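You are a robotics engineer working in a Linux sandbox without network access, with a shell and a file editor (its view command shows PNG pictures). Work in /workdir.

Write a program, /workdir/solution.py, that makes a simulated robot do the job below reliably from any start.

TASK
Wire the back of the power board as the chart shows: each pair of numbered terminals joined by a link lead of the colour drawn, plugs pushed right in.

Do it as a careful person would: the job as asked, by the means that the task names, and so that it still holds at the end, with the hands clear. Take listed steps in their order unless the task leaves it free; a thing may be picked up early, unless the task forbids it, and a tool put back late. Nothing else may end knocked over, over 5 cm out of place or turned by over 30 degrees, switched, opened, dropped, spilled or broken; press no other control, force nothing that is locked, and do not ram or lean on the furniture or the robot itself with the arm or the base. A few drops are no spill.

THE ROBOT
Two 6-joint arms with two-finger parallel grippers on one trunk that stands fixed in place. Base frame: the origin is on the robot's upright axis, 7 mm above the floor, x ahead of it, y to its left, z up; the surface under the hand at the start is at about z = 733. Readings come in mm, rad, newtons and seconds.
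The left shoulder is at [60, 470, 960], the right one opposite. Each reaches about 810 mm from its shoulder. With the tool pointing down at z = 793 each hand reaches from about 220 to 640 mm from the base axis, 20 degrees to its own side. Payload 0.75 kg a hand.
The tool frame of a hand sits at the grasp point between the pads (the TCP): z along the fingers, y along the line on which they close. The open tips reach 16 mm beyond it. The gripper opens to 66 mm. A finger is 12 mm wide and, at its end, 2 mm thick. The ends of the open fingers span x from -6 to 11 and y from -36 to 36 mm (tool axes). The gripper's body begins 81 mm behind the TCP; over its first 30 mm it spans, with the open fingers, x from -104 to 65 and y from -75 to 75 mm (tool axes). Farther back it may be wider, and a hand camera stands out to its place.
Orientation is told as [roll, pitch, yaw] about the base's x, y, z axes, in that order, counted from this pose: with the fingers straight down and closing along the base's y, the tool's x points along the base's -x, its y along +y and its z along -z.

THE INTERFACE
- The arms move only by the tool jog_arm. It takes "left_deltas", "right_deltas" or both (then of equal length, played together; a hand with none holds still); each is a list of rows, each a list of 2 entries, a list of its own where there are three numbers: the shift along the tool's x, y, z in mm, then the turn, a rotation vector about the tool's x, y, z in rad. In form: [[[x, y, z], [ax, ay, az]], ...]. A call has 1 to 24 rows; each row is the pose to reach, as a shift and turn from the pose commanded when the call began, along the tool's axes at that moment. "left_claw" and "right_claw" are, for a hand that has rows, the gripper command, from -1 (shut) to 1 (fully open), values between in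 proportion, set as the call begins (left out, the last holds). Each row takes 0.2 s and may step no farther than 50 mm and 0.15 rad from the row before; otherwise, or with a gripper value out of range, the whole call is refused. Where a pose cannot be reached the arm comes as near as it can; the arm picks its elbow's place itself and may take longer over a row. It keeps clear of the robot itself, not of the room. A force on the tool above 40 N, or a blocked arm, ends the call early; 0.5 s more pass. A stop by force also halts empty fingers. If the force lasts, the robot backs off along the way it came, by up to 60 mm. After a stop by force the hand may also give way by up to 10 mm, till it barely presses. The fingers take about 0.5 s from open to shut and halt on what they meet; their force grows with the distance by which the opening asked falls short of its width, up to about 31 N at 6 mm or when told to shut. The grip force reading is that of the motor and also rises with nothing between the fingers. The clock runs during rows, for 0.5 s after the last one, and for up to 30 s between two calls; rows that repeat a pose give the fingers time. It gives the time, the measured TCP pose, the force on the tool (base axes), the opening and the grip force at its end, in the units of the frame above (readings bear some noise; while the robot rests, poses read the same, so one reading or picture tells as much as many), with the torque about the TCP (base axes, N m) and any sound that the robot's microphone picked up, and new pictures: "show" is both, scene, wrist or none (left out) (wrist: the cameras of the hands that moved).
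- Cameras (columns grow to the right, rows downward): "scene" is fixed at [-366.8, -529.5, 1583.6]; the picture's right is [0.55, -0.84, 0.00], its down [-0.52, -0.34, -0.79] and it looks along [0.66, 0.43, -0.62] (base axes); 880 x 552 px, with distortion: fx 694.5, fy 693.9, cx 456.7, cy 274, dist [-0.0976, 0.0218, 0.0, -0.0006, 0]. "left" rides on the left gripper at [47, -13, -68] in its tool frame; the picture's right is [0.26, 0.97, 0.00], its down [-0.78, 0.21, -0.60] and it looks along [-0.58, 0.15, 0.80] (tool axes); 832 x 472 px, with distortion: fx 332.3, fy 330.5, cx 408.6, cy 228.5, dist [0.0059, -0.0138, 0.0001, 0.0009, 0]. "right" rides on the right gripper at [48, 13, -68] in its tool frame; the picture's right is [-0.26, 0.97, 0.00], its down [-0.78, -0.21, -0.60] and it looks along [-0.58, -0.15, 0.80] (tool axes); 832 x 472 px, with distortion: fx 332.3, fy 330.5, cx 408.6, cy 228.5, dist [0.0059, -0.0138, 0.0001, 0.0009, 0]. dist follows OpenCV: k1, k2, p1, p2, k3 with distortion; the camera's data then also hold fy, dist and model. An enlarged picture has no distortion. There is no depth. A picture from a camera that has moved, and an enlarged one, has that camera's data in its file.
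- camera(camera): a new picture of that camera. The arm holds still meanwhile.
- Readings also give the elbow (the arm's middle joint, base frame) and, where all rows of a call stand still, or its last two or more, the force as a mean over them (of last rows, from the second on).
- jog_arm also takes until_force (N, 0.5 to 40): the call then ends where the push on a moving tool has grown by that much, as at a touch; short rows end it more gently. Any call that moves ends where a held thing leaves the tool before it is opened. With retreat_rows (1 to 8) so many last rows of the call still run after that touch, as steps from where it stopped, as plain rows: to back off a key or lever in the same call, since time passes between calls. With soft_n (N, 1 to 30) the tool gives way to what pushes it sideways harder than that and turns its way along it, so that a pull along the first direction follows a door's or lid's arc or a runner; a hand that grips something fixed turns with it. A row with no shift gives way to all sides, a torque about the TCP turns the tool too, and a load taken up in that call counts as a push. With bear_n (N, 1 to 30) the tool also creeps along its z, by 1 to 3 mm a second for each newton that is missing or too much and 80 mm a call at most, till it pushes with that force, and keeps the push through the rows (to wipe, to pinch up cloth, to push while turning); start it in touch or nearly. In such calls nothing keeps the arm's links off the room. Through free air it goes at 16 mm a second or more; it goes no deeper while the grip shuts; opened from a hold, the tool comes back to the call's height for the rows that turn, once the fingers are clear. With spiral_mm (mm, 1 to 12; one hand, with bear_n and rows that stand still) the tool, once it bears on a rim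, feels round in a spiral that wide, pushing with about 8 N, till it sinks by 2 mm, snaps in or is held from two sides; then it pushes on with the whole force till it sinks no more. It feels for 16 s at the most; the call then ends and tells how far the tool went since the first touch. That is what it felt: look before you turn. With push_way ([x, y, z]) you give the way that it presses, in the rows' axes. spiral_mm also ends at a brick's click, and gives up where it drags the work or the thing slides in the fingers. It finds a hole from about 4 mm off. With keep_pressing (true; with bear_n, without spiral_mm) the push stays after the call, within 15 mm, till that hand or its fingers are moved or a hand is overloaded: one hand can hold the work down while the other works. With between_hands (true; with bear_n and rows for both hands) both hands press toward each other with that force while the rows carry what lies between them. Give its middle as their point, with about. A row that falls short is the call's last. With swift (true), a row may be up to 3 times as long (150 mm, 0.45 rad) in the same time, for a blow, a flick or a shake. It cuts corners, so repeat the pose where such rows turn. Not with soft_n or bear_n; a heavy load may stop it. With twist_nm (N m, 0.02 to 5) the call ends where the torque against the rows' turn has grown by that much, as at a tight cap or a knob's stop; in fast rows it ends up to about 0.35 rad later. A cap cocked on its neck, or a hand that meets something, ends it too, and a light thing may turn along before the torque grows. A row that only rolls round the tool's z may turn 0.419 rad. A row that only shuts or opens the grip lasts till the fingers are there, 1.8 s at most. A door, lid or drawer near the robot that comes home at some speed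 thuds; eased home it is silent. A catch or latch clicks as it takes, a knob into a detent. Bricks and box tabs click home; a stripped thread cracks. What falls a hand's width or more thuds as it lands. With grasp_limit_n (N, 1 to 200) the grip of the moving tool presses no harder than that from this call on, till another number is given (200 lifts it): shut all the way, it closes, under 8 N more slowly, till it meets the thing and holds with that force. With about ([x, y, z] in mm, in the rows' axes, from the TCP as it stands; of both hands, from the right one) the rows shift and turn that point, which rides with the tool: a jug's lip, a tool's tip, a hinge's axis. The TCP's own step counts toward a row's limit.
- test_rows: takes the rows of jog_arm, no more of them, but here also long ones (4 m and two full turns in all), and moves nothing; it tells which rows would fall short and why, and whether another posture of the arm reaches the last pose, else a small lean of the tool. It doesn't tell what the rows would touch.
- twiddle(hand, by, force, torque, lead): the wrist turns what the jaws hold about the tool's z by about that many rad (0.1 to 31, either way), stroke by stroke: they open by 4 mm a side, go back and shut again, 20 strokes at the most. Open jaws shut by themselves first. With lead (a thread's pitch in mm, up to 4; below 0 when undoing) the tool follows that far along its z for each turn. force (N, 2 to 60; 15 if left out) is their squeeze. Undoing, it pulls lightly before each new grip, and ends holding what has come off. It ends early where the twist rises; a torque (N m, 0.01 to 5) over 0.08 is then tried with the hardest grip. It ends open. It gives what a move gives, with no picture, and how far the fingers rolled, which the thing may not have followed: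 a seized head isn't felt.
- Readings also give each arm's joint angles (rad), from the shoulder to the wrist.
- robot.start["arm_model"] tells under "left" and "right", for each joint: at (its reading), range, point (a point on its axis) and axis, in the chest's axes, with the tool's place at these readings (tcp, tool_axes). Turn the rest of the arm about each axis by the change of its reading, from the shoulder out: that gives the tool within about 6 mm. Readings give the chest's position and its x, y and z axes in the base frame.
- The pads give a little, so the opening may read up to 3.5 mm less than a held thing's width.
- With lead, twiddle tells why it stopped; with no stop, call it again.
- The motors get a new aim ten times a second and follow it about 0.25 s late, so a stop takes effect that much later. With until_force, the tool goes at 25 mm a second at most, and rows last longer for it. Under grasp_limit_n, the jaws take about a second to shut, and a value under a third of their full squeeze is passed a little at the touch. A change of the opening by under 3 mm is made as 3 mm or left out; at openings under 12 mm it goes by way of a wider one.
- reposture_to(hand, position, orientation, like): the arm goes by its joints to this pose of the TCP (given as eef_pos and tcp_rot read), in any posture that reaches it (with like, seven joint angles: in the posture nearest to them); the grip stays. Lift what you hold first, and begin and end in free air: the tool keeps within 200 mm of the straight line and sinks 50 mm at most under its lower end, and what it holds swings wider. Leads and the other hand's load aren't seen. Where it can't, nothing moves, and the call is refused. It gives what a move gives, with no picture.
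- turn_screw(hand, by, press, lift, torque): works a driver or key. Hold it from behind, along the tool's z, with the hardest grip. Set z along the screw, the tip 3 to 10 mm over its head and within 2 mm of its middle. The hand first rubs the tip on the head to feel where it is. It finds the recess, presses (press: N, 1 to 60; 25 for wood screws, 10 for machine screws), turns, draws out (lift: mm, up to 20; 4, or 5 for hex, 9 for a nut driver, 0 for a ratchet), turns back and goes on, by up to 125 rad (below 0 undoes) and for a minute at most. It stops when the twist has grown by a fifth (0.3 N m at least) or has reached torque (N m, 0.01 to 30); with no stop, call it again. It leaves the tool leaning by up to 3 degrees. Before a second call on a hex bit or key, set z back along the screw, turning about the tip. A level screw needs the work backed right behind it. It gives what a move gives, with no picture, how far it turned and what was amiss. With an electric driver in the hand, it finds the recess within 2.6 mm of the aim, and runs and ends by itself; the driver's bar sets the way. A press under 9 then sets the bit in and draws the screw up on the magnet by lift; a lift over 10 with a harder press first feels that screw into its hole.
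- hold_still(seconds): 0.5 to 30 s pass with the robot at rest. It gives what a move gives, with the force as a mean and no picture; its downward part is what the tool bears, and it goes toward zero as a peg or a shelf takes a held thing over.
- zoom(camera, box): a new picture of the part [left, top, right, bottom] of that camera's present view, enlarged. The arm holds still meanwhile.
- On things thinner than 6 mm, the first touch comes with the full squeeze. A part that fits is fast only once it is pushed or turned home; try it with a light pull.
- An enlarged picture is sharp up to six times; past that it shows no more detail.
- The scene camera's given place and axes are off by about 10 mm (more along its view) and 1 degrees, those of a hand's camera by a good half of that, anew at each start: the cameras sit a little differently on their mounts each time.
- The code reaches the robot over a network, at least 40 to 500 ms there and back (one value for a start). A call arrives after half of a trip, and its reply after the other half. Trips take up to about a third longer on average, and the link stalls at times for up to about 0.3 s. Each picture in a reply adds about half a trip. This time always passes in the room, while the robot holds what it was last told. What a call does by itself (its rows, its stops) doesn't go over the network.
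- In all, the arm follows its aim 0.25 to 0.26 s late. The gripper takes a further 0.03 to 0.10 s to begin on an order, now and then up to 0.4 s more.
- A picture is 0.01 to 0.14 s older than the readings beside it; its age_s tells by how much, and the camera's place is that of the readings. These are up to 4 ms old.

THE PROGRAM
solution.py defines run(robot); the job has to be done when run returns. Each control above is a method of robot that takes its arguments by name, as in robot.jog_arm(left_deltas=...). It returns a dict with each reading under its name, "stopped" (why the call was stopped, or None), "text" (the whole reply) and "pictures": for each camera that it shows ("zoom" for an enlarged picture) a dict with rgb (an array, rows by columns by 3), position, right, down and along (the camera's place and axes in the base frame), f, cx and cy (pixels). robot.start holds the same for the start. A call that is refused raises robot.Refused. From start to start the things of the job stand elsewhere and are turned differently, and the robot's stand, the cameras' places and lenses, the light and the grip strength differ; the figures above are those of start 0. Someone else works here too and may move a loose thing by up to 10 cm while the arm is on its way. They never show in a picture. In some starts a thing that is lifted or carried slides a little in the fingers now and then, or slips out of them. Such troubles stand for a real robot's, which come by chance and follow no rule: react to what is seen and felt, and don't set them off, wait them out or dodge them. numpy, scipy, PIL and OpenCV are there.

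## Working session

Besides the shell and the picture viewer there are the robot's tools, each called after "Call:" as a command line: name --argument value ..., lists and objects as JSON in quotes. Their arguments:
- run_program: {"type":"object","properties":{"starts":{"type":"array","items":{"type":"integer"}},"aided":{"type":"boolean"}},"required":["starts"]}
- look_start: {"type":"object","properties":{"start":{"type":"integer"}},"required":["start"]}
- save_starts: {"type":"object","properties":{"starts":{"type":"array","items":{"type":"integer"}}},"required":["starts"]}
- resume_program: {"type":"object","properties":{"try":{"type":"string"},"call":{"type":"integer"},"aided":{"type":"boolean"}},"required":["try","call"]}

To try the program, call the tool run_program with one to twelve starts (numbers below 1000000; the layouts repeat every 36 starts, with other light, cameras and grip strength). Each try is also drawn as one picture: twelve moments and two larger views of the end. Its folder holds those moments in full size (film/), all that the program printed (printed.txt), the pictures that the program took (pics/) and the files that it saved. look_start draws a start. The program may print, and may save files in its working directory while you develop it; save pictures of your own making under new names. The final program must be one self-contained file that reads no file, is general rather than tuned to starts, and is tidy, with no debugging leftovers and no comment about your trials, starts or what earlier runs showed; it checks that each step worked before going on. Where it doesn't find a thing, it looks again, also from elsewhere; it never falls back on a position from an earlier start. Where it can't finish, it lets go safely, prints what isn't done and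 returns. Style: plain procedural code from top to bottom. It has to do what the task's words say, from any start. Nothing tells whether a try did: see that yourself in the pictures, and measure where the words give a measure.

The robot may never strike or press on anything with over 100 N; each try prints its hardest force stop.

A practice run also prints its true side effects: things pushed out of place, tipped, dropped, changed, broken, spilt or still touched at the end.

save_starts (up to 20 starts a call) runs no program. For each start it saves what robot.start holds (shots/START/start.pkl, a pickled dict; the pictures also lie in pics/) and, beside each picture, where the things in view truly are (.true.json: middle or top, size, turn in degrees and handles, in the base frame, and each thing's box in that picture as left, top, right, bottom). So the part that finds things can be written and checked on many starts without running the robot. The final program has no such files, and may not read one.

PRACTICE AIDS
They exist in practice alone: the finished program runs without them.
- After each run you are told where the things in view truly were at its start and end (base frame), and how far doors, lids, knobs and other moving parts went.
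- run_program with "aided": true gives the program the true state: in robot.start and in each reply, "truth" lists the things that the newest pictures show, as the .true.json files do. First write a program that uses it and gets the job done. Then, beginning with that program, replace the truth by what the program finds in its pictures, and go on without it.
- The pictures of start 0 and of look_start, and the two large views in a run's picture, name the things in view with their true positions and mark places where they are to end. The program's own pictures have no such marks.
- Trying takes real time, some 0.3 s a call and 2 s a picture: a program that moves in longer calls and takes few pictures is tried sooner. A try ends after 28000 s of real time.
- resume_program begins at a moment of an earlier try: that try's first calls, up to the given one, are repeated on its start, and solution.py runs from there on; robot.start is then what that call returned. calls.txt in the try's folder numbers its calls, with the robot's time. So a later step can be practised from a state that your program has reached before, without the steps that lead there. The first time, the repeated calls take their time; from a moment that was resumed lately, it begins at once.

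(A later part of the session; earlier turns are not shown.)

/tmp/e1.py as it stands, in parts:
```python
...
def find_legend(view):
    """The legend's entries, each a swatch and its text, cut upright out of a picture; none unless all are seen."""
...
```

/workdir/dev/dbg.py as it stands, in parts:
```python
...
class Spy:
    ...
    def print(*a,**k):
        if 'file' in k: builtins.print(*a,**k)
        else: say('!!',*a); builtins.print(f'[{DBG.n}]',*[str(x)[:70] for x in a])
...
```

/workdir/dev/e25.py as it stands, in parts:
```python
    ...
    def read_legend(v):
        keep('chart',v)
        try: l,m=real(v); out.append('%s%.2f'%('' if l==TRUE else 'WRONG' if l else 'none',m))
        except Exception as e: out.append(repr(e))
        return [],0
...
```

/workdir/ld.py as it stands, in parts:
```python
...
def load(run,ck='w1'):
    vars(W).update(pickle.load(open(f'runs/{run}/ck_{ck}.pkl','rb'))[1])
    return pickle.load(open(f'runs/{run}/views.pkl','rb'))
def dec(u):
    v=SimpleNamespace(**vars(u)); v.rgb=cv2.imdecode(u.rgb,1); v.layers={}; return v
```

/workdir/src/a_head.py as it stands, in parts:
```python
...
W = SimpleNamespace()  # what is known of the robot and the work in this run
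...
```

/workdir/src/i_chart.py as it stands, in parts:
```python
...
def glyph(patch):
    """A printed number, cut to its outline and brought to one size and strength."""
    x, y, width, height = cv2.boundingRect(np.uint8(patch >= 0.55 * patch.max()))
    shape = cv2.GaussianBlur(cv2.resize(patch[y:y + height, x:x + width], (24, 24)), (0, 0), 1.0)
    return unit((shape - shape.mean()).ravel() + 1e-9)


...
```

```bash
cd /workdir && cat ld.py build.py dev/e25.py dev/dbg.py dev/full.py; ls -d runs/052* 2>/dev/null; ls
```

```text
import glob,pickle,re,sys,os
exec(''.join(open(f).read() for f in sorted(glob.glob('src/*.py'))))
np.set_printoptions(suppress=True, linewidth=170, precision=1)
def load(run,ck='w1'):
    vars(W).update(pickle.load(open(f'runs/{run}/ck_{ck}.pkl','rb'))[1])
    return pickle.load(open(f'runs/{run}/views.pkl','rb'))
def dec(u):
    v=SimpleNamespace(**vars(u)); v.rgb=cv2.imdecode(u.rgb,1); v.layers={}; return v
import sys,glob,pickle,zlib,base64
# build.py [driver [checkpoint]]
src=''.join(open(f).read() for f in sorted(glob.glob('src/*.py')))
if len(sys.argv)>1:
    src+=open('dev/dbg.py').read()
    if len(sys.argv)>2:
        f=glob.glob(sys.argv[2])[0]; b=open(f,'rb').read(); print(f,'call',pickle.loads(b)[0])
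        src+='STATE=%r\n'%base64.b64encode(zlib.compress(b))
    src+=open('dev/'+sys.argv[1]+'.py').read()
open('solution.py','w').write(src.rstrip()+'\n')
compile(src,'solution.py','exec')
def run(robot):
    global read_legend
    begin(Spy(robot)); calibrate(); real=read_legend; out=[]
    TRUE=[('red',1,4),('red',5,6),('yellow',7,11),('yellow',8,9),('black',2,14),('black',10,12),('green',3,13)]
    def read_legend(v):
        keep('chart',v)
        try: l,m=real(v); out.append('%s%.2f'%('' if l==TRUE else 'WRONG' if l else 'none',m))
        except Exception as e: out.append(repr(e))
        return [],0
    try: read_chart()
    except Trouble as e: print(*out,e)
    checkpoint('w1'); finish()
# ---------------------------------------------------------------- development only
import pickle, base64, zlib, time, traceback
np.set_printoptions(suppress=True, linewidth=170, precision=2)
LOG=[]; DBG=SimpleNamespace(n=0,truth=[],scene=None)
class Spy:
    def __init__(s,r): s.r=r; s.start=r.start; s.Refused=r.Refused; DBG.truth=r.start.get('truth') or []
    def __getattr__(s,name):
        def f(**kw):
            if DBG.n>2200: raise TimeoutError('call cap')
            out=getattr(s.r,name)(**kw); DBG.n+=1
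            if out.get('truth'): DBG.truth=out['truth']
            LOG.append((DBG.n,name,kw,{k:v for k,v in out.items() if k!='pictures'}))
            return out
        return f
def checkpoint(name):
    st={k:v for k,v in vars(W).items() if k not in('robot',)}
    st['reading']={k:v for k,v in W.reading.items() if k not in('pictures','truth')}
    pickle.dump((DBG.n,st),open(f'ck_{name}.pkl','wb')); say('ck',name)
def restore(robot):
    DBG.n,st=pickle.loads(zlib.decompress(base64.b64decode(STATE))); vars(W).update(st); W.robot=Spy(robot)
    W.at_rest=False
    if 'left_eef_pos' in robot.start: W.reading=robot.start
    if not hasattr(W,'aim'): W.aim={}; W.strain={}; forget_aim('left'); forget_aim('right')
def dump(): pickle.dump(LOG,open('log.pkl','wb'))
def tplugs(colour=''): return [t for t in DBG.truth if colour+' link plug' in t['name']]
def near(hand):
    p,R=pose(hand); t=min(tplugs(),key=lambda t:np.linalg.norm(t['centre']-p))
    return f"plug{t['centre']} y{t.get('yaw')} t{t.get('tilt')} intool{np.round(R.T@(np.array(t['centre'])-p),1)}"
def stt(h):
    r=W.reading; return f"p{np.round(pose(h)[0],1)} F{r[h+'_wrist_force']} w{r[h+'_gripper_width']} s{np.round(W.strain[h]*1000).astype(int)}"
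def szoom(P,half=60):
    if DBG.scene is None: DBG.scene=as_view(W.robot.camera(camera='scene')['pictures']['scene'])
    u=project(DBG.scene,np.array(P,float))
    r=W.robot.zoom(camera='scene',box=[int(v) for v in (max(0,u[0]-half*1.75),max(0,u[1]-half),min(880,u[0]+half*1.75),min(552,u[1]+half))]); savepic((r['pictures']['zoom']['rgb']*1.4).clip(0,255).astype(np.uint8),'scene')
def aimbox(hand,P,half):
    C,R=camera_pose(hand,*pose(hand)); u=project(SimpleNamespace(C=C,R=R,K=W.lens[hand]),np.array(P,float))
    w=half*832/472; x=np.clip(u[0],w,832-w); y=np.clip(u[1],half,472-half)
    return look(hand,(x-w,y-half,x+w,y+half))
rad=np.radians
def watch(hand,P,az,el,dist,go=True):
    """put a camera so that it sees P from about azimuth az, elevation el"""
    best=None; rng=np.random.default_rng(0)
    for k in range(6000):
        s=rng.uniform()**2; a,e,d=az+s*rng.uniform(-1,1),el+s*rng.uniform(-.1,.4),dist+s*rng.uniform(0,200)
        cost=abs(a-az)+abs(e-el)+(d-dist)/400
        if best is not None and cost>best[0]: continue
        R=attitude(a+rng.uniform(-.6,.6),rng.uniform(-.3,1.3),rng.uniform(-.3,.3)); C=P-d*(heading(a)*np.cos(e)-UP*np.sin(e))
        c0,A=camera_pose(hand,np.zeros(3),R); p=C-c0; x,y,z=A.T@(P-C)
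        if z<=0 or abs(x/z)>.6 or not -.55<y/z<-.15 or p[2]<W.top+45: continue
        body=p+np.array([[65,0,-81],[65,0,-200],[0,0,-270]])@R.T
        if (body[:,2]<np.where(body[:,0]<220,870,810)).any(): continue
        q=inverse(hand,p,R)
        if joint_margin(hand,q)>0.05: best=(cost,q,(a,e,d))
    if best is None: print('no watch pose'); return
    print('watch',np.array(best[2]))
    if go: swing(hand,best[1],width=66)
def lean_of(hand):
    """in-hand angle of the nearest plug from truth"""
    p,R=pose(hand); t=min(tplugs(),key=lambda t:np.linalg.norm(t['centre']-p)); a,b=rad(t.get('yaw',0)-90),rad(t['tilt'])
    c=[R.T@(s*heading(a)*np.sin(b)-UP*np.cos(b)) for s in(1,-1)]; c+=[-x for x in c]; d=min([x for x in c if x[0]+x[2]>0],key=lambda d:abs(d[1]))
    return 'inhand %.0f/%.0f'%(np.degrees(np.arctan2(d[0],d[2])),np.degrees(d[1]))

def drawplug(im,v,pl,col=(255,255,0),txt=None):
    s=W.board[4]; sight=unit(pl.base-v.C); ac=unit(np.cross(pl.axis,sight)); al=np.cross(sight,ac)*abs(pl.axis@sight)
    half=[(PIN,.4,1),(PIN,1.1,0),(PIN-2,1.75,0),(0,1.75,4.6),(0,3.6,3.5),(0,5,0),(-BODY,5,0),(-BODY,3.6,-3.5),(-BODY-TAIL,2.6,0)]
    P=pl.base+s*np.array(half+[(a,-b,c) for a,b,c in half[::-1]])@np.array([pl.axis,ac,al]); u=project(v,P)
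    cv2.polylines(im,[np.round(u.clip(-9e3,9e3)*16).astype(np.int32)],True,col,1,cv2.LINE_AA,4)
    cv2.putText(im,txt if txt is not None else '%.2f'%pl.score,tuple(int(x) for x in u[0].clip(-9e3,9e3)+[14,0]),0,.5,col,1,cv2.LINE_AA)

DBG.k=0; DBG.views=[]; DBG.verbose=False
def keep(kind,v,**kw):
    u=SimpleNamespace(**{k:x for k,x in vars(v).items() if k!='layers'}); u.rgb=cv2.imencode('.jpg',v.rgb,[1,97,cv2.IMWRITE_JPEG_SAMPLING_FACTOR,0x111111])[1]; u.board=W.board.copy()
    DBG.views.append((v.hand,kind,u,DBG.truth,kw))
def savepic(im,name):
    DBG.k+=1; cv2.putText(im,f'{DBG.n} {name}',(5,22),0,.7,(255,255,0),2); cv2.imwrite(f'd{DBG.n:04d}_{name}.jpg',im[...,::-1])
def truth_held(hand,colour):
    p,R=pose(hand); ts=tplugs(colour)
    if not ts: return ''
    t=min(ts,key=lambda t:np.linalg.norm(t['centre']-p)); return f"truth{t['centre']} y{t.get('yaw')} t{t.get('tilt')}" if np.linalg.norm(t['centre']-p)<60 else ''
def wrap(name,after=None,before=None):
    if name not in globals(): return
    f=globals()[name]
    def g(*a,**k):
        if before: before(*a,**k)
        r=f(*a,**k)
        if after: after(r,*a,**k)
        return r
    globals()[name]=g
def say(*a): print(f'[{DBG.n}]',*a,file=open('say.txt','a'))
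def tnear(P,colour):
    ts=tplugs(colour)
    if not ts: return ''
    t=min(ts,key=lambda t:np.linalg.norm(t['centre']-P)); return 'truth d%s t%s'%(np.round(t['centre']-P).astype(int).tolist(),t.get('tilt')) if np.linalg.norm(t['centre']-P)<40 else ''
def _loose(r,v,colour,*a):
    if not DBG.searching: return
    im=v.rgb.copy()
    for p in r: drawplug(im,v,p,(0,255,255))
    savepic(im,'survey'); keep('survey',v,colour=colour,n=DBG.n); say('survey',v.hand,colour,to_board(v.spot).round(),[(to_board(p.base)[:2].round().astype(int).tolist(),round(float(p.score),2)) for p in r])
DBG.searching=False
def _recognise(r,views,guess):
    kind='inspect' if len(views)>1 else 'confirm'; ims=[]
    for v in views:
        im=v.rgb.copy(); dot=project(v,middle(guess)).clip(-9e3,9e3).astype(int); cv2.circle(im,tuple(dot),4,(255,0,255),-1)
        if r is not None: drawcont(im,v,r.base,r.axis)
        ims.append(cv2.resize(im,(832,472)) if len(views)==1 else cv2.resize(im,(832,472))[:,208:624]); keep(kind,v,colour=guess.colour,n=DBG.n,base=guess.base,axis=guess.axis)
    savepic(np.hstack(ims),kind+('_no' if r is None else ''))
    if r is None: say(kind,'NONE',guess.colour,to_board(middle(guess)).round(),'%.2f'%guess.score)
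    else: say(kind,r.colour,to_board(r.base),r.axis,'s%d'%(100*r.score),'t%.0f'%np.degrees(np.arccos(-r.axis[2])),'moved',r.base-guess.base,tnear(r.base-11*r.axis,r.colour))
def _held(r,v,colour,*a):
    hand=v.hand; p,R=v.tool; im=v.rgb.copy(); drawcont(im,v,p+R@r.base,R@r.axis); savepic(im,'held'); keep('held',v,colour=colour,n=DBG.n)
    a=R@r.axis; say('held angle %.0f y %.1f out %.1f tip'%(np.degrees(r.angle),np.degrees(r.axis[1]),(r.base-GRIP)@r.axis),r.tip,'s%d'%(100*r.score),'w',opening(hand),'world y%.0f t%.0f'%(np.degrees(np.arctan2(a[1],a[0]))-90,np.degrees(np.arccos(-a[2]))),truth_held(hand,colour))
def _follow(r,hand,path,push=None,**k):
    if r: say('STOPPED',r)
    if DBG.verbose: p,R=pose(hand); g,A=forward(hand,path[-1]); say('   at',to_board(p+R@[10,0,35])*W.board[4],'miss',p-g+(R-A)@[10,0,35],'push',push,'F',W.reading[hand+'_wrist_force'],'w',opening(hand))
def verbose(on): return lambda *a,**k: setattr(DBG,'verbose',on)
def _flush(r,v,c,hole):
    n=int(np.linalg.norm(from_board(SOCKETS)-hole,axis=1).argmin())+1; savepic(v.rgb.copy(),'seated'); keep('seated',v,hole=hole,n=DBG.n,number=n,fitted=dict(W.fitted)); say('FLUSH',n,r)
def _seat(r,h,n,hole,gap):
    DBG.verbose=False
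    ts=[t for t in tplugs() if np.linalg.norm((t['centre']-hole)[:2])<14]; say('SEATED',n,n in W.home,[(t['centre'],t.get('tilt')) for t in ts])
def _press(r,h,R,hole,gap,sway): say('PRESS %s gap %.2f lean %.2f w %.2f d %.0f F %.1f was %.1f'%(h,r,-R[2,0],opening(h)/W.board[4],distance(h,hole),pressing(h),gap))
def final_truth():
    out={}
    for h,ns in (('left',range(1,9)),('right',range(9,15))):
        survey(h,from_board([-70,80*SIDE[h],0]))
        for n in ns:
            v=look_at(h,socket_at(n)+15*UP,20); keep('end',v,number=n,n=DBG.n); c=[l[0] for l in LINKS if n in l[1:]][0]
            ts=[t for t in tplugs(c) if np.linalg.norm((t['centre']-socket_at(n))[:2])<14]
            out[n]=ts[0]['centre'][2] if ts else None
    zs=[z for z in out.values() if z]; m=np.median(zs) if zs else 0
    if zs: print('END z',m,'odd',{n:z and z-m for n,z in out.items() if z is None or abs(z-m)>1})
def overview(h):
    v=survey(h,from_board([-45,40*SIDE[h],0])); savepic(v.rgb.copy(),'board')
def hooks():
    global print
    import builtins
    def print(*a,**k):
        if 'file' in k: builtins.print(*a,**k)
        else: say('!!',*a); builtins.print(f'[{DBG.n}]',*[str(x)[:70] for x in a])
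    wrap('look',lambda r,*a:setattr(DBG,'last',r)); wrap('loose_plugs',_loose); wrap('recognise',_recognise); wrap('held_plug',_held); wrap('follow',_follow)
    wrap('search',lambda r,l:(setattr(DBG,'searching',False),say('chosen',to_board(r[0].base).round(),r[1])),lambda l:setattr(DBG,'searching',True))
    wrap('plan_grasp',lambda r,h,p,*a:say('   plan',h,'%.2f'%r.cost,getattr(r,'width',None),getattr(r,'usable',None)))
    wrap('pick',lambda r,h,*a:say('picked',r,'w',opening(h)))
    wrap('ring_near',lambda r,v,n:say('ring',n,None if r is None else r-socket_at(n)))
    wrap('press',_press); wrap('rise',lambda r,*a:r or print('SNAG')); wrap('back_out',lambda r,h,*a:say('back',(r[0]+r[1]@FINGERTIP-pose(h)[0]-pose(h)[1]@FINGERTIP).round(),np.arccos(-pose(h)[1][2,2]).round(2),np.arccos(-r[1][2,2]).round(2))); wrap('check_place',lambda r,h:keep('place',DBG.last,n=DBG.n)); wrap('rake',None,lambda h,hole,w:print('rake',w[:2])); wrap('sweep',None,lambda h,t,R,ring,w:print('sweep',w[:2])); wrap('looks_flush',_flush); wrap('feel_in',lambda r,*a:say('LANDED',r)); wrap('revisit',None,lambda h,n:print('revisit',n)); wrap('standing_plug',_standing); wrap('pick',verbose(False),verbose(True)); wrap('insert',verbose(False),verbose(True)); wrap('seat',_seat,verbose(True)); wrap('let_go',None,lambda *a:(setattr(DBG,'verbose',False),setattr(DBG,'searching',False),savepic(look(min(HANDS,key=lambda h:-np.linalg.norm(pose(h)[0]-parking(h)))).rgb.copy(),'trouble')))
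    wrap('swivel',verbose(False),lambda h,held,a,*k:(say('swivel to %.0f'%np.degrees(a),k),setattr(DBG,'verbose',True)))
    wrap('fit_plug',None,lambda l,n:say('=== FIT',l.colour,n,l.hand)); wrap('stage',None,lambda *a:say('stage'))
    wrap('tow',verbose(False),lambda *a:(print('tow'),setattr(DBG,'verbose',True))); wrap('find_cords',_cords)
    wrap('take_stock',lambda r:say('stock',{k:to_board(p)[:,:2].round().astype(int).tolist() for k,p in W.stock.items()}))
    DBG.wired=0
    def _wire(r,l):
        DBG.wired+=1
        if DBG.wired<=7: overview(min(HANDS,key=lambda h:abs(pose(h)[0][1]))); checkpoint('w%d'%DBG.wired)
    wrap('wire',_wire); wrap('check_board',lambda r:savepic(DBG.last.rgb.copy(),'final'))
def finish(): pickle.dump(DBG.views,open('views.pkl','wb'))
def drawcont(im,v,base,axis,col=(0,255,255)):
    a,b,w=contour(v,base[None],axis[None])
    for s,e,k in zip(a[0],b[0],w[0]):
        if k>0.2: cv2.line(im,tuple(np.round(s.clip(-9e3,9e3)*16).astype(int)),tuple(np.round(e.clip(-9e3,9e3)*16).astype(int)),col,1,cv2.LINE_AA,4)
def _standing(r,v,c,n):
    im=v.rgb.copy(); keep('standing',v,number=n,n=DBG.n)
    if r: drawcont(im,v,r.base,r.axis)
    savepic(im,'standing'); say('standing',n,r and '%.2f gap %.1f'%(r.score,(r.base-socket_at(n))[2]))
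def _cords(r,h,around):
    v=DBG.last; im=v.rgb.copy()
    for (c,P),col in zip(r.items(),((255,0,255),(0,255,255),(0,0,255),(255,255,255))):
        for u in project(v,P).astype(int): cv2.circle(im,tuple(u),1,col,-1)
    savepic(im,'cords'); keep('cords',v,n=DBG.n,cords=dict(r)); say('cords',{c:len(P) for c,P in r.items()})
_run=run
def run(robot):
    hooks()
    try:
        _run(Spy(robot))
        final_truth()
    except Exception: traceback.print_exc(file=__import__('sys').stdout)
    finish()
runs/052_start0
runs/052_start10
runs/052_start12
runs/052_start14
runs/052_start26
runs/052_start3
runs/052_start33
runs/052_start34
runs/052_start35
runs/052_start4
runs/052_start6
runs/052_start9
build.py
dev
dm.py
ed.py
hd.py
hov.py
ld.py
lg.py
ml.py
mm.py
montage.py
mp.py
pics
pm.py
runs
shots
sl.sh
solution.py
src
st.py
st2.py
start0
t1.py
t10.py
t11.py
t12.py
t13.py
t2.py
t20.py
t21.py
t22.py
t23.py
t24.py
t25.py
t26.py
t27.py
t28.py
t29.py
t3.py
t30.py
t31.py
t32.py
t33.py
t34.py
t35.py
t36.py
t4.py
t40.py
t41.py
t42.py
t43.py
t44.py
t45.py
t46.py
t47.py
t48.py
t5.py
t50.py
t51.py
t52.py
t53.py
t54.py
t55.py
t56.py
t57.py
t58.py
t59.py
t6.py
t60.py
t61.py
t62.py
t63.py
t64.py
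t65.py
t66.py
t7.py
t8.py
t9.py
tmp
```

```bash
cd /workdir && cat > t67.py <<'E'
from ld import *
rows=[]
for s in (0,4,6,14,33):
    V=[e for e in load('052_start%d'%s) if e[1]=='chart']
    rows.append(np.hstack([cv2.resize(dec(e[2]).rgb,(520,295),interpolation=cv2.INTER_AREA) for e in (V[0],V[1],V[3])]))
cv2.imwrite('tmp/m.png',np.vstack(rows)[...,::-1])
E
OMP_NUM_THREADS=1 python3 t67.py; grep -n "def note_labels" -A22 src/d_board.py; grep -n "note_labels" src/*.py
```

```text
111:def note_labels(view, ids, pixels):
112-    """Keep the number that is printed beside each of the sockets in a picture."""
113-    H, grey = cv2.findHomography(SOCKETS[ids], pixels)[0], view.rgb.mean(2, np.float32)
114-    for i in ids:
115-        y, x = np.mgrid[25 if i < 9 else 27.5:6.9:-0.5, 10:-10:-0.5]
116-        patch = sample(grey, cv2.perspectiveTransform(SOCKETS[i] + np.transpose([x, y]), H))
117-        if np.isfinite(patch).all():
118-            W.labels[i].append(1 - patch / (np.percentile(patch, 80) + 1))
119-
120-
121-def from_board(points, board=None):
122-    """Base coordinates of points told in the board's nominal frame, whose z is zero on top of the blocks."""
123-    x, y, z, yaw, scale = W.board if board is None else board
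124-    points = np.asarray(points, float)
125-    if points.shape[-1] == 2:
126-        points = np.concatenate([points, np.zeros_like(points[..., :1])], -1)
127-    return scale * points @ rot_z(yaw).T + [x, y, z]
128-
129-
130-def to_board(points):
131-    return (points - W.board[:3]) @ rot_z(W.board[3]) / W.board[4]
132-
133-
src/d_board.py:111:def note_labels(view, ids, pixels):
src/d_board.py:267:                    note_labels(view, *found)
```

View /workdir/tmp/m.png

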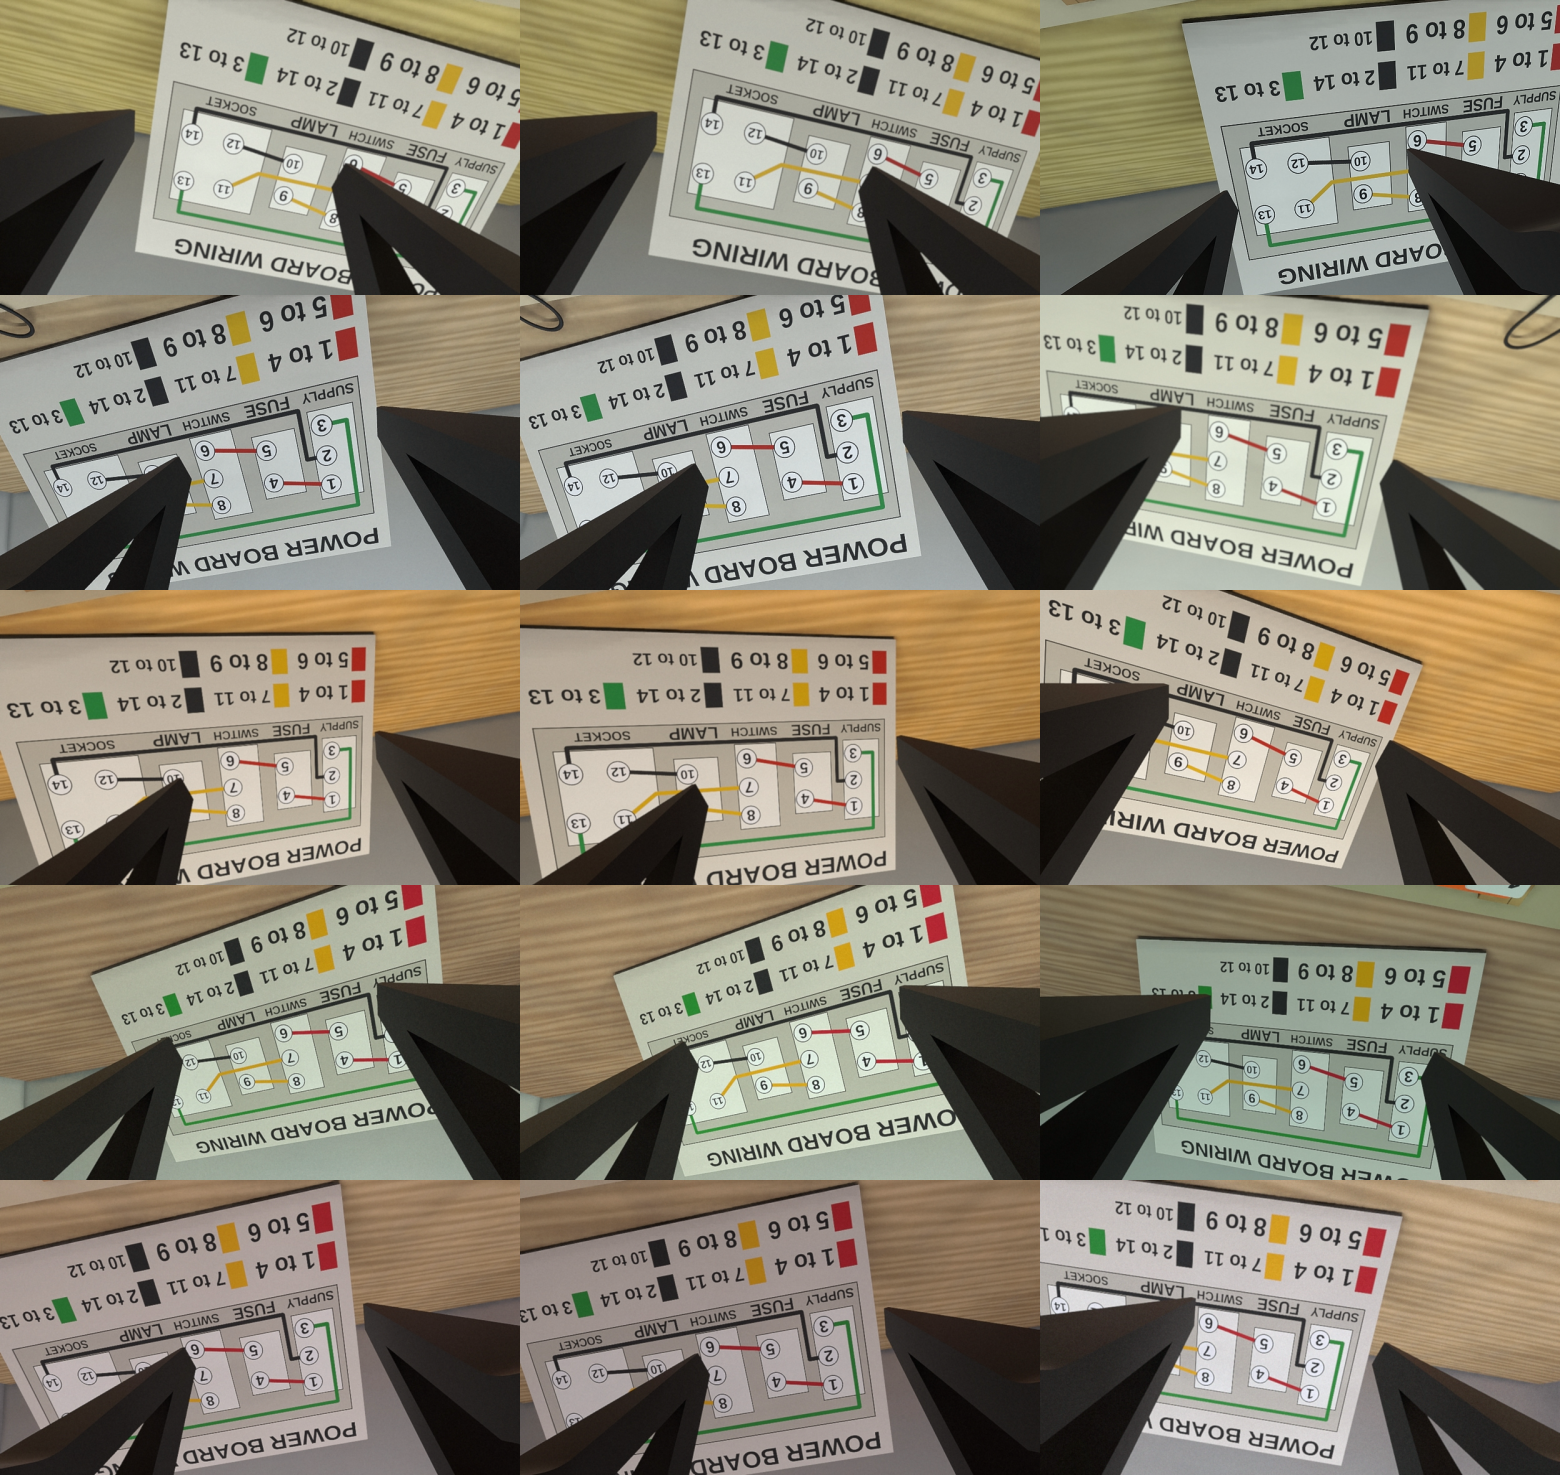

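```bash
cd /workdir && cat > t68.py <<'E'
from ld import *
rows=[]
for s in map(int,sys.argv[2:]):
    V=[e for e in load(sys.argv[1]+'_start%d'%s) if e[1]=='chart']
    T=[np.median(p,0) for p in W.labels]; print([len(p) for p in W.labels])
    t=np.hstack([cv2.resize(x,(88,80)) for x in T]); rows.append(np.repeat((255-t.clip(0,1)*255).astype(np.uint8)[...,None],3,2))
    g=np.hstack([cv2.resize(glyph(x).reshape(24,24),(88,50)) for x in T]); rows.append(np.repeat((128-g*1200).clip(0,255).astype(np.uint8)[...,None],3,2))
    for e in V[:2]:
        v=dec(e[2]); E=find_legend(v)
        if E: rows.append(np.hstack(E)); print(s,read_legend(v))
cv2.imwrite('tmp/m.png',np.vstack(rows)[...,::-1])
E
OMP_NUM_THREADS=1 python3 t68.py 052 4 6 14 33; grep -n "^def look" -A18 src/*.py | head -70; sed -n 235,296p src/d_board.py
```

```text
[10, 8, 6, 11, 10, 14, 17, 17, 17, 15, 17, 14, 15, 14]
4 ([('red', 1, 4), ('red', 5, 6), ('yellow', 7, 13), ('yellow', 8, 9), ('black', 2, 14), ('black', 10, 12), ('green', 3, 11)], np.float32(0.11256466))
4 ([('red', 1, 4), ('red', 5, 6), ('yellow', 7, 13), ('yellow', 8, 9), ('black', 2, 14), ('black', 10, 12), ('green', 3, 11)], np.float32(0.1402128))
[14, 13, 11, 18, 15, 16, 16, 16, 15, 17, 14, 16, 14, 13]
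6 ([('red', 1, 4), ('red', 5, 6), ('yellow', 7, 11), ('yellow', 8, 9), ('black', 2, 14), ('black', 10, 12), ('green', 3, 13)], np.float32(0.16889158))
6 ([('red', 1, 4), ('red', 5, 6), ('yellow', 7, 11), ('yellow', 8, 9), ('black', 2, 14), ('black', 10, 12), ('green', 3, 13)], np.float32(0.053262454))
[15, 14, 11, 15, 15, 16, 17, 16, 18, 19, 17, 17, 15, 12]
14 ([('red', 1, 4), ('red', 5, 6), ('yellow', 7, 11), ('yellow', 8, 9), ('black', 2, 14), ('black', 10, 12), ('green', 3, 13)], np.float32(0.036520317))
14 ([('red', 1, 4), ('red', 5, 6), ('yellow', 7, 11), ('yellow', 8, 9), ('black', 2, 14), ('black', 10, 12), ('green', 3, 13)], np.float32(0.04437673))
[12, 13, 14, 15, 15, 18, 16, 17, 17, 18, 15, 12, 13, 12]
33 ([('red', 1, 4), ('red', 5, 6), ('yellow', 7, 11), ('yellow', 8, 9), ('black', 2, 14), ('black', 10, 12), ('green', 3, 13)], np.float32(0.22059292))
33 ([('red', 1, 4), ('red', 5, 6), ('yellow', 7, 11), ('yellow', 8, 9), ('black', 2, 14), ('black', 10, 12), ('green', 3, 13)], np.float32(0.107871205))
src/d_board.py:21:def look(hand, box=None):
src/d_board.py-22-    """A picture from a hand's camera, with the camera's calibrated place."""
src/d_board.py-23-    if not W.at_rest:
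src/d_board.py-24-        W.reading, W.at_rest = W.robot.hold_still(seconds=0.5), True
src/d_board.py-25-    box = (0, 0) + W.frame if box is None else box
src/d_board.py-26-    view = as_view(W.robot.zoom(camera=hand, box=[int(round(b)) for b in box])["pictures"]["zoom"])
src/d_board.py-27-    view.hand, view.motors, view.tool, view.width = hand, read_joints(hand), pose(hand), opening(hand)
src/d_board.py-28-    view.C, view.R = camera_pose(hand, *view.tool)
src/d_board.py-29-    return view
src/d_board.py-30-
src/d_board.py-31-
src/d_board.py-32-def project(view, points):
src/d_board.py-33-    p = (points - view.C) @ (view.R @ view.K.T)
src/d_board.py-34-    return p[..., :2] / np.maximum(p[..., 2:], 1e-3)
src/d_board.py-35-
src/d_board.py-36-
src/d_board.py-37-def rays(view, pixels):
src/d_board.py-38-    return np.concatenate([pixels, np.ones_like(pixels[..., :1])], -1) @ (view.R @ np.linalg.inv(view.K)).T
src/d_board.py-39-
--
src/e_plugs.py:252:def looks_flush(view, colour, hole):
src/e_plugs.py-253-    """Whether a plug's body comes right down to its ring or casts a shadow on it; None where the picture hides that."""
src/e_plugs.py-254-    sight, rim = unit(hole - view.C), 5.5 * W.board[4]
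src/e_plugs.py-255-    across = unit(np.cross(sight, UP))
src/e_plugs.py-256-    plane = np.stack([across, np.cross(across, sight)])
src/e_plugs.py-257-    light = np.log(cv2.GaussianBlur(view.rgb.astype(np.float32), (0, 0), 1.5) + 12)
src/e_plugs.py-258-    arc = rim * np.array([(np.sin(a), np.cos(a) * sight[2]) for a in np.linspace(-1.4, 1.4, 41)])
src/e_plugs.py-259-    middles = np.mgrid[-5:5:0.15, -5:5:0.15].reshape(2, -1, 1).transpose(1, 2, 0)
src/e_plugs.py-260-    outer, inner = (sample(light, project(view, hole + (middles + k * arc) @ plane))[..., 2] for k in (1.07, 0.93))
src/e_plugs.py-261-    steps = np.nan_to_num(outer - inner).clip(0, 0.5)
src/e_plugs.py-262-    best = steps.sum(1).argmax()
src/e_plugs.py-263-    places = middles[best] + arc[9:-9, None] + np.arange(1.1, 5, 0.2)[:, None] * [0, 1]
src/e_plugs.py-264-    pixels = project(view, hole + places @ plane)
src/e_plugs.py-265-    columns = sample(light, pixels)
src/e_plugs.py-266-    shade = (columns[:, -5:].mean(1, keepdims=True) - columns[:, :10]).max(1)
src/e_plugs.py-267-    shown = (steps[best, 9:-9] > 0.25) & (sample(tint(view, colour), pixels[:, -5:]).min(1) > 0.4)
src/e_plugs.py-268-    return bool(np.median(shade.max(1)[shown]) < 0.45) if shown.sum() >= 7 and sight[2] > -0.9 else None
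src/e_plugs.py-269-
src/e_plugs.py-270-
--
src/g_pick.py:3:def look_at(hand, point, reach):
src/g_pick.py-4-    """An enlarged picture of what lies within reach of a point."""
src/g_pick.py-5-    own = SimpleNamespace(K=W.lens[hand])
src/g_pick.py-6-    own.C, own.R = camera_pose(hand, *pose(hand))
src/g_pick.py-7-    half = np.clip(own.K[0, 0] * reach / ((point - own.C) @ own.R[:, 2]), 40, 200)
src/g_pick.py-8-    size = half * np.array(W.frame) / W.frame[1]
src/g_pick.py-9-    centre = np.clip(project(own, point), size, W.frame - size)
src/g_pick.py-10-    return look(hand, np.r_[centre - size, centre + size])
src/g_pick.py-11-
src/g_pick.py-12-
src/g_pick.py-13-def survey(hand, spot):
src/g_pick.py-14-    """A picture from above a spot."""
src/g_pick.py-15-    spot = np.r_[spot[:2], min(ground(spot), level(MAT)) + RADIUS]
src/g_pick.py-16-    camera = camera_pose(hand, np.zeros(3), np.eye(3))[0]
src/g_pick.py-17-    take_turn(hand)
src/g_pick.py-18-    travel(hand, *reach_out(hand, spot, camera + 270 * unit(FINGERTIP - camera), -0.25), level(90), width=66)
src/g_pick.py-19-    view = look(hand)
src/g_pick.py-20-    view.spot = spot
src/g_pick.py-21-    return view
        for hand, motors, ids, directions in W.sightings:
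            own = errors[hand]
            C, R = camera_pose(hand, *forward(hand, motors + own[:6]), own[6:12])
            local = (places[ids] - C + W.stand[hand] - own[12:]) @ R
            miss = local[:, :2] - directions * local[:, 2:]
            common = miss.mean(0)
            parts.append(np.r_[common / 0.5, (miss - common).ravel() / 0.4])
        return np.concatenate(parts + [x[5:] / spread, [(x[4] - 0.97) / 0.05]])

    x = np.concatenate([W.board] + [np.r_[W.offset[hand], W.mount[hand], W.stand[hand]] for hand in HANDS])
    x = least_squares(misses, x, x_scale="jac", max_nfev=6).x
    x = least_squares(misses, x, x_scale="jac", loss="cauchy", f_scale=2.0, max_nfev=12).x
    misfit = np.median(np.abs(misses(x)))
    W.board, W.top = x[:5], x[2]
    for hand, own in zip(HANDS, x[5:].reshape(2, 15)):
        W.offset[hand], W.mount[hand], W.stand[hand] = own[:6], own[6:12], own[12:]
    return misfit


def calibrate():
    locate_board()
    rng = np.random.default_rng(0)
    for hand in HANDS:
        park(OTHER[hand])
        views = []
        for count in (9, 5, 5):
            for q in calibration_postures(hand, count, rng):
                swing(hand, q, width=66)
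                view = look(hand)
                views.append(view)
                found = find_sockets(view)
                if found is not None:
                    note_labels(view, *found)
                    W.sightings.append((hand, view.motors, found[0], (found[1] - view.K[:2, 2]) / view.K[0, 0]))
            sightings = sum(s[0] == hand for s in W.sightings)
            for _ in range(2 * (sightings >= 3)):
                W.fingertips[hand] = find_fingertips(hand, views)
                misfit = fit_calibration()
            if sightings >= 8 and misfit < 1 and W.fingertips[hand] is not None:
                break
        else:
            raise Trouble("the %s arm could not be calibrated" % hand)


def begin(robot):
    W.robot, W.reading, W.at_rest, W.top, W.sightings = robot, robot.start, True, 783.0, []
    W.offset, W.mount, W.stand = ({hand: np.zeros(n) for hand in HANDS} for n in (6, 6, 3))
    W.fingertips, W.aim, W.strain, W.doubt, W.stock = {}, {}, {}, {}, {}
    W.labels = [[] for _ in SOCKETS]
    W.fitted = {}  # the colour of the plug in each socket that has one
    W.pressed, W.home, W.proud = set(), set(), set()  # sockets where it was pushed, and did or did not go right in
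    W.engaged = False  # whether the fingers are at a plug whose pin may be in a socket
    W.mishaps, W.stagings, W.misses = 0, 0, dict.fromkeys(HANDS, 0)
    W.frame = robot.start["pictures"]["left"]["rgb"].shape[1::-1]
    W.camera, W.lens = {}, {}
    for hand in HANDS:
        view, (p, R) = as_view(robot.start["pictures"][hand]), read_pose(hand)
        W.camera[hand] = (R.T @ (view.C - p), Rotation.from_matrix(R.T @ view.R).as_matrix())
        W.lens[hand] = view.K
        forget_aim(hand)
```

View /workdir/tmp/m.png

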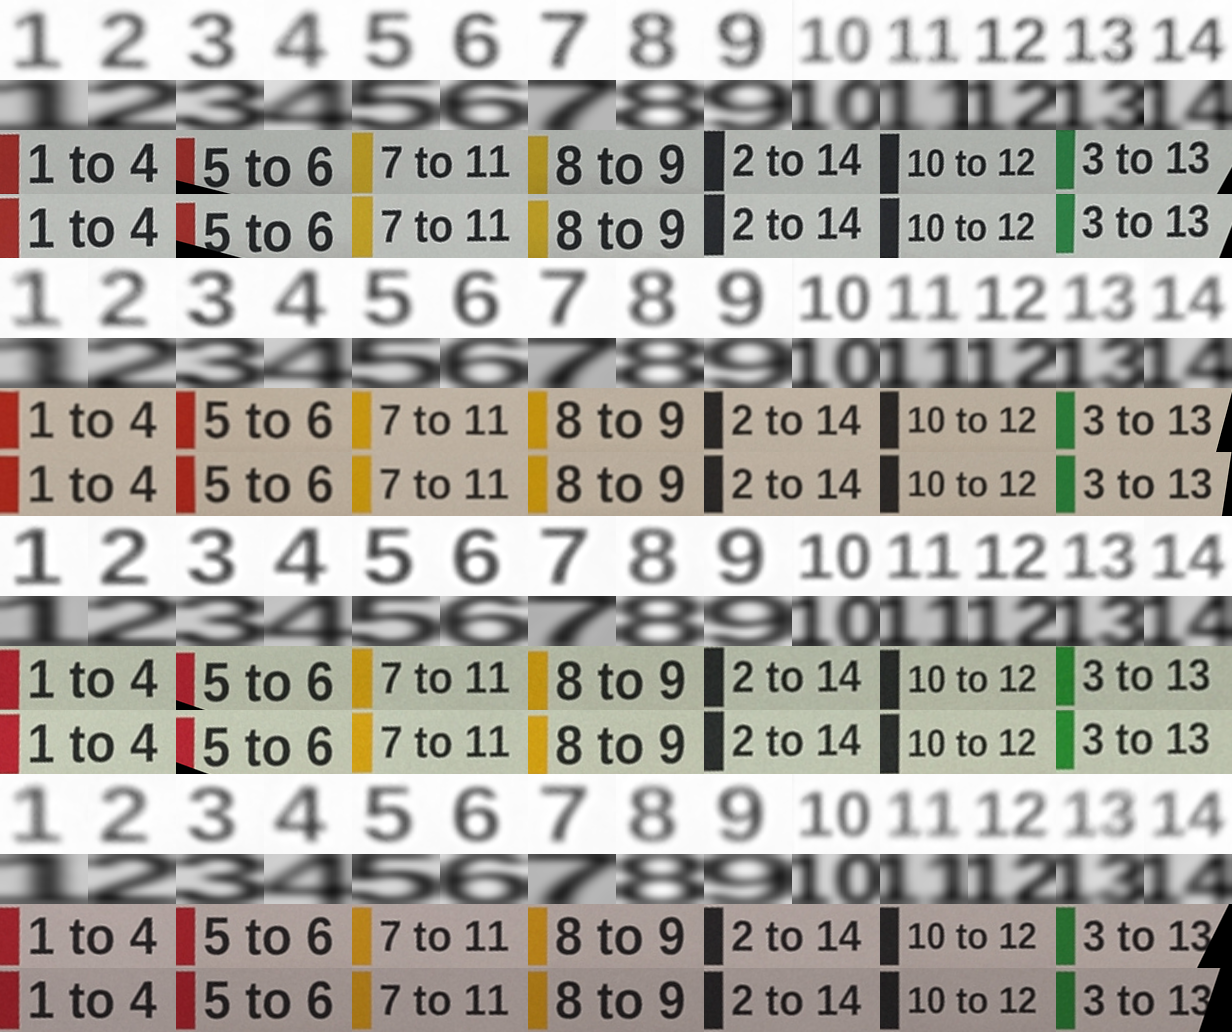

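```bash
cd /workdir && ls shots | wc -l; python3 - <<'E'
import json,glob,numpy as np
for s in range(36):
    f=glob.glob(f'shots/{s}/**/*scene*.true.json',recursive=True)
    if not f: continue
    T=json.load(open(f[0])); T=T if isinstance(T,list) else T.get('things',T)
    if s==0: print([t for t in T if 'plug' not in t['name']])
    c=[t for t in T if 'chart' in t['name']]; b=[t for t in T if 'board' in t['name']]
    print(s,[(t.get('centre') or t.get('top'),t.get('yaw')) for t in c+b])
E
cat t66.py | head -40; cat src/c_motion.py
```

```text
36
[{'name': 'yellow link lead', 'centre': [507.0, 532.0, 735.0], 'corners': [[435.0, 549.0, 738.0], [527.0, 492.0, 735.0], [544.0, 519.0, 735.0], [502.0, 585.0, 738.0]], 'top_z': 738.0, 'box': [241, 202, 290, 224]}, {'name': 'green link lead', 'centre': [372.0, 432.0, 747.0], 'corners': [[257.0, 436.0, 750.0], [318.0, 397.0, 750.0], [429.0, 406.0, 747.0], [430.0, 472.0, 746.0]], 'top_z': 750.0, 'box': [213, 231, 287, 279]}, {'name': 'red link lead', 'centre': [331.0, 358.0, 747.0], 'corners': [[287.0, 370.0, 750.0], [279.0, 344.0, 750.0], [368.0, 345.0, 747.0], [369.0, 371.0, 747.0]], 'top_z': 750.0, 'box': [247, 262, 286, 290]}, {'name': 'black link lead', 'centre': [369.0, 294.0, 747.0], 'corners': [[273.0, 321.0, 750.0], [288.0, 231.0, 750.0], [443.0, 297.0, 747.0], [440.0, 321.0, 747.0]], 'top_z': 750.0, 'box': [260, 251, 330, 308]}, {'name': 'yellow link lead', 'centre': [414.0, -530.0, 735.0], 'corners': [[359.0, -510.0, 738.0], [444.0, -565.0, 735.0], [457.0, -544.0, 735.0], [378.0, -485.0, 738.0]], 'top_z': 738.0, 'box': [701, 429, 765, 465]}, {'name': 'black link lead', 'centre': [342.0, -163.0, 747.0], 'corners': [[243.0, -165.0, 750.0], [302.0, -226.0, 748.0], [411.0, -137.0, 747.0], [408.0, -117.0, 748.0]], 'top_z':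 750.0, 'box': [474, 341, 530, 415]}]
0 []
1 []
2 []
3 []
4 []
5 []
6 []
7 []
8 []
9 []
10 []
11 []
12 []
13 []
14 []
15 []
16 []
17 []
18 []
19 []
20 []
21 []
22 []
23 []
24 []
25 []
26 []
27 []
28 []
29 []
30 []
31 []
32 []
33 []
34 []
35 []
exec(open('ld.py').read())
V=load(f'051_start2'); W.labels=[[] for _ in SOCKETS]
for e in V:
    if e[1]=='cal' and e[4]['found'] is not None: note_labels(dec(e[2]),*e[4]['found'])
view=dec([e for e in V if e[1]=='chartzoom'][3][2]); print(read_legend(view))
cv2.imwrite('tmp/m.png',np.hstack(find_legend(view))[...,::-1])
# ---------------------------------------------------------------- motion

def read_pose(hand):
    rpy = W.reading[hand + "_tcp_rot"]
    return np.array(W.reading[hand + "_eef_pos"], float), Rotation.from_euler("xyz", rpy).as_matrix() @ attitude(0)


def read_joints(hand):
    """Motor angles; the tool pose is told more finely than the angles themselves."""
    told = np.delete(np.array(W.reading[hand + "_joint angles"], float), 2)
    p, R = read_pose(hand)
    solved = inverse(hand, p + W.stand[hand], R)
    return solved if solved is not None and np.abs(solved - told).max() < 0.02 else told


def joints(hand):
    return read_joints(hand) + W.offset[hand]


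def pose(hand):
    return forward(hand, joints(hand))


def opening(hand):
    return W.reading[hand + "_gripper_width"]


def pressing(hand):
    return W.reading[hand + "_wrist_force"][2]


def jog(hand, rows, width=None, **options):
    options[hand + "_deltas"] = [[[float(v) for v in shift], [float(v) for v in turn]] for shift, turn in rows]
    if width is not None:
        options[hand + "_claw"] = float(np.clip(width / 33.0 - 1, -1, 1))
    W.at_rest = False
    try:
        W.reading = W.robot.jog_arm(**options)
        stopped = W.reading["stopped"]
    except W.robot.Refused as refusal:
        stopped = str(refusal)
    if stopped:
        forget_aim(hand)
        raise Trouble(stopped)


def slack(hand, q):
    """Each joint's sag and dead band, which grow with the weight that it bears."""
    axes, points, p, _ = links(hand, q)
    lever = np.cross(axes, 0.6 * points[3] + 0.4 * p - points)[:, 2]
    return SAG * lever, DEAD_BAND + LOADED_BAND * np.abs(lever)


def follow(hand, path, push=None, **options):
    """Run through true joint angles, leading each joint by its dead band.

    The joints are springs: with `push` (N) they are strained to press so at the end.  Without it the tool is
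    taken to be free, and what it misses its goal by corrects the estimate of where the motors aim.
    """
    if any(q is None for q in path):
        raise Trouble("the %s arm cannot make a move" % hand)
    last, aims = joints(hand), [W.aim[hand] + W.offset[hand]]
    sag, band = slack(hand, last)
    play = np.clip((aims[0] - last - sag - W.strain[hand]) / band, -1, 1)
    strain = np.zeros(6)
    if push is not None:
        p, R = forward(hand, path[-1])
        strain = jacobian(hand, path[-1], p + R @ FINGERTIP).T @ push / 1000 / STIFFNESS
    for row, q in enumerate(path, 1):
        strained = W.strain[hand] + (strain - W.strain[hand]) * row / len(path)
        urge = q - last + 0.5 * strain / len(path)
        play = np.where(np.abs(urge) > 0.0008 / len(path), np.sign(urge), 0.7 * play)
        sag, band = slack(hand, q)
        aims += joint_path(hand, aims[-1], q + sag + band * play + strained, 48, 0.145)
        last = q
    poses = [forward(hand, aim - W.offset[hand]) for aim in aims]
    for first in range(0, len(aims) - 1, 24):
        p, R = poses[first]
        jog(hand, [(R.T @ (a - p), to_rotvec(R.T @ A)) for a, A in poses[first + 1:first + 25]], **options)
    W.aim[hand], W.strain[hand] = aims[-1] - W.offset[hand], strain
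    if push is None:
        doubt = W.doubt[hand]
        W.aim[hand] += doubt * np.clip(joints(hand) - last, -0.04 * doubt, 0.04 * doubt)
        W.doubt[hand] = max(0.72 * doubt, 0.2)


def forget_aim(hand):
    W.aim[hand], W.strain[hand], W.doubt[hand] = read_joints(hand) + slack(hand, joints(hand))[0], np.zeros(6), 0.9


def relax(hand):
    """Stop pressing, without moving."""
    follow(hand, [joints(hand)] * 3, push=0 * UP)


def joint_path(hand, start, goal, step=30.0, turn=0.11):
    count = 1
    while True:
        path = np.linspace(start, goal, count + 1)
        poses = [forward(hand, q) for q in path]
        need = max(max(np.linalg.norm(a - b) / step, np.arccos(np.clip((np.sum(A * B) - 1) / 2, -1, 1)) / turn)
                   for (a, A), (b, B) in zip(poses, poses[1:]))
        if need <= 1:
            return list(path[1:])
        count = max(count + 1, int(np.ceil(count * need)))


def straight_path(hand, start, goal, step=30.0, turn=0.11):
    """Joint angles along a straight line between two tool poses; None where the arm cannot follow it."""
    (p, R), (p1, R1) = start, goal
    spin = to_rotvec(R1 @ R.T)
    count = int(max(np.linalg.norm(p1 - p) / step, np.linalg.norm(spin) / turn)) + 1
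    path = [inverse(hand, p + (p1 - p) * t, from_rotvec(spin * t) @ R) for t in np.linspace(0, 1, count + 1)]
    if min(joint_margin(hand, q) for q in path[1:]) < -0.06:
        return None
    if path[0] is None or np.abs(np.diff(path, axis=0)).max() > 0.6:
        return None
    return path[1:]


def swing(hand, q, **options):
    follow(hand, joint_path(hand, joints(hand), q), **options)


def move(hand, p, R, step=30.0, turn=0.11, **options):
    follow(hand, straight_path(hand, pose(hand), (p, R), step, turn) or [None], **options)


def lifted(hand, p, R, height):
    """A pose raised to a height, and drawn in as far as the arm needs for that."""
    p = np.r_[p[:2], max(p[2], height)]
    wrist = p - HAND * R[:, 2] - shoulder(hand)
    excess = np.linalg.norm(wrist[:2]) - np.sqrt(SPAN ** 2 - wrist[2] ** 2)
    return p - max(excess, 0) * unit(wrist * [1, 1, 0]), R


def travel(hand, p, R, height, **options):
    """Go up to a height, across without sinking under it, and down to a pose."""
    ends = []
    for end in (pose(hand), (p, R)):
        above = lifted(hand, *end, height)
        low, high = inverse(hand, *end), inverse(hand, *above)
        if low is None or high is None:
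            raise Trouble("the %s arm cannot make a move" % hand)
        ends.append([low] + (straight_path(hand, end, above) or joint_path(hand, low, high)) + [high])
    across = joint_path(hand, ends[0][-1], ends[1][-1])
    for q in across:
        point = forward(hand, q)[0]
        q[1] -= max(height - point[2], 0) / max(np.linalg.norm((point - shoulder(hand))[:2]), 200)
    follow(hand, ends[0][1:] + across + ends[1][-2::-1], **options)


def shift(hand, by, **options):
    p, R = pose(hand)
    move(hand, p + by, R, **options)


def settle(hand, p, R, tolerance=1.0, tries=4):
    """Correct the resting pose until the fingertips are where they should be."""
    for _ in range(tries):
        here, axes = pose(hand)
        if np.linalg.norm(here - p + 20 * (axes - R)[:, 2]) < tolerance:
            break
        move(hand, p, R)
        if np.linalg.norm(pose(hand)[0] - p) > 6 and np.linalg.norm(W.reading[hand + "_wrist_force"]) > 12:
            raise Trouble("something is in the %s hand's way" % hand)


def grip(hand, width, force=200):
    jog(hand, [(np.zeros(3), np.zeros(3))] * 3, width, grasp_limit_n=force)
```

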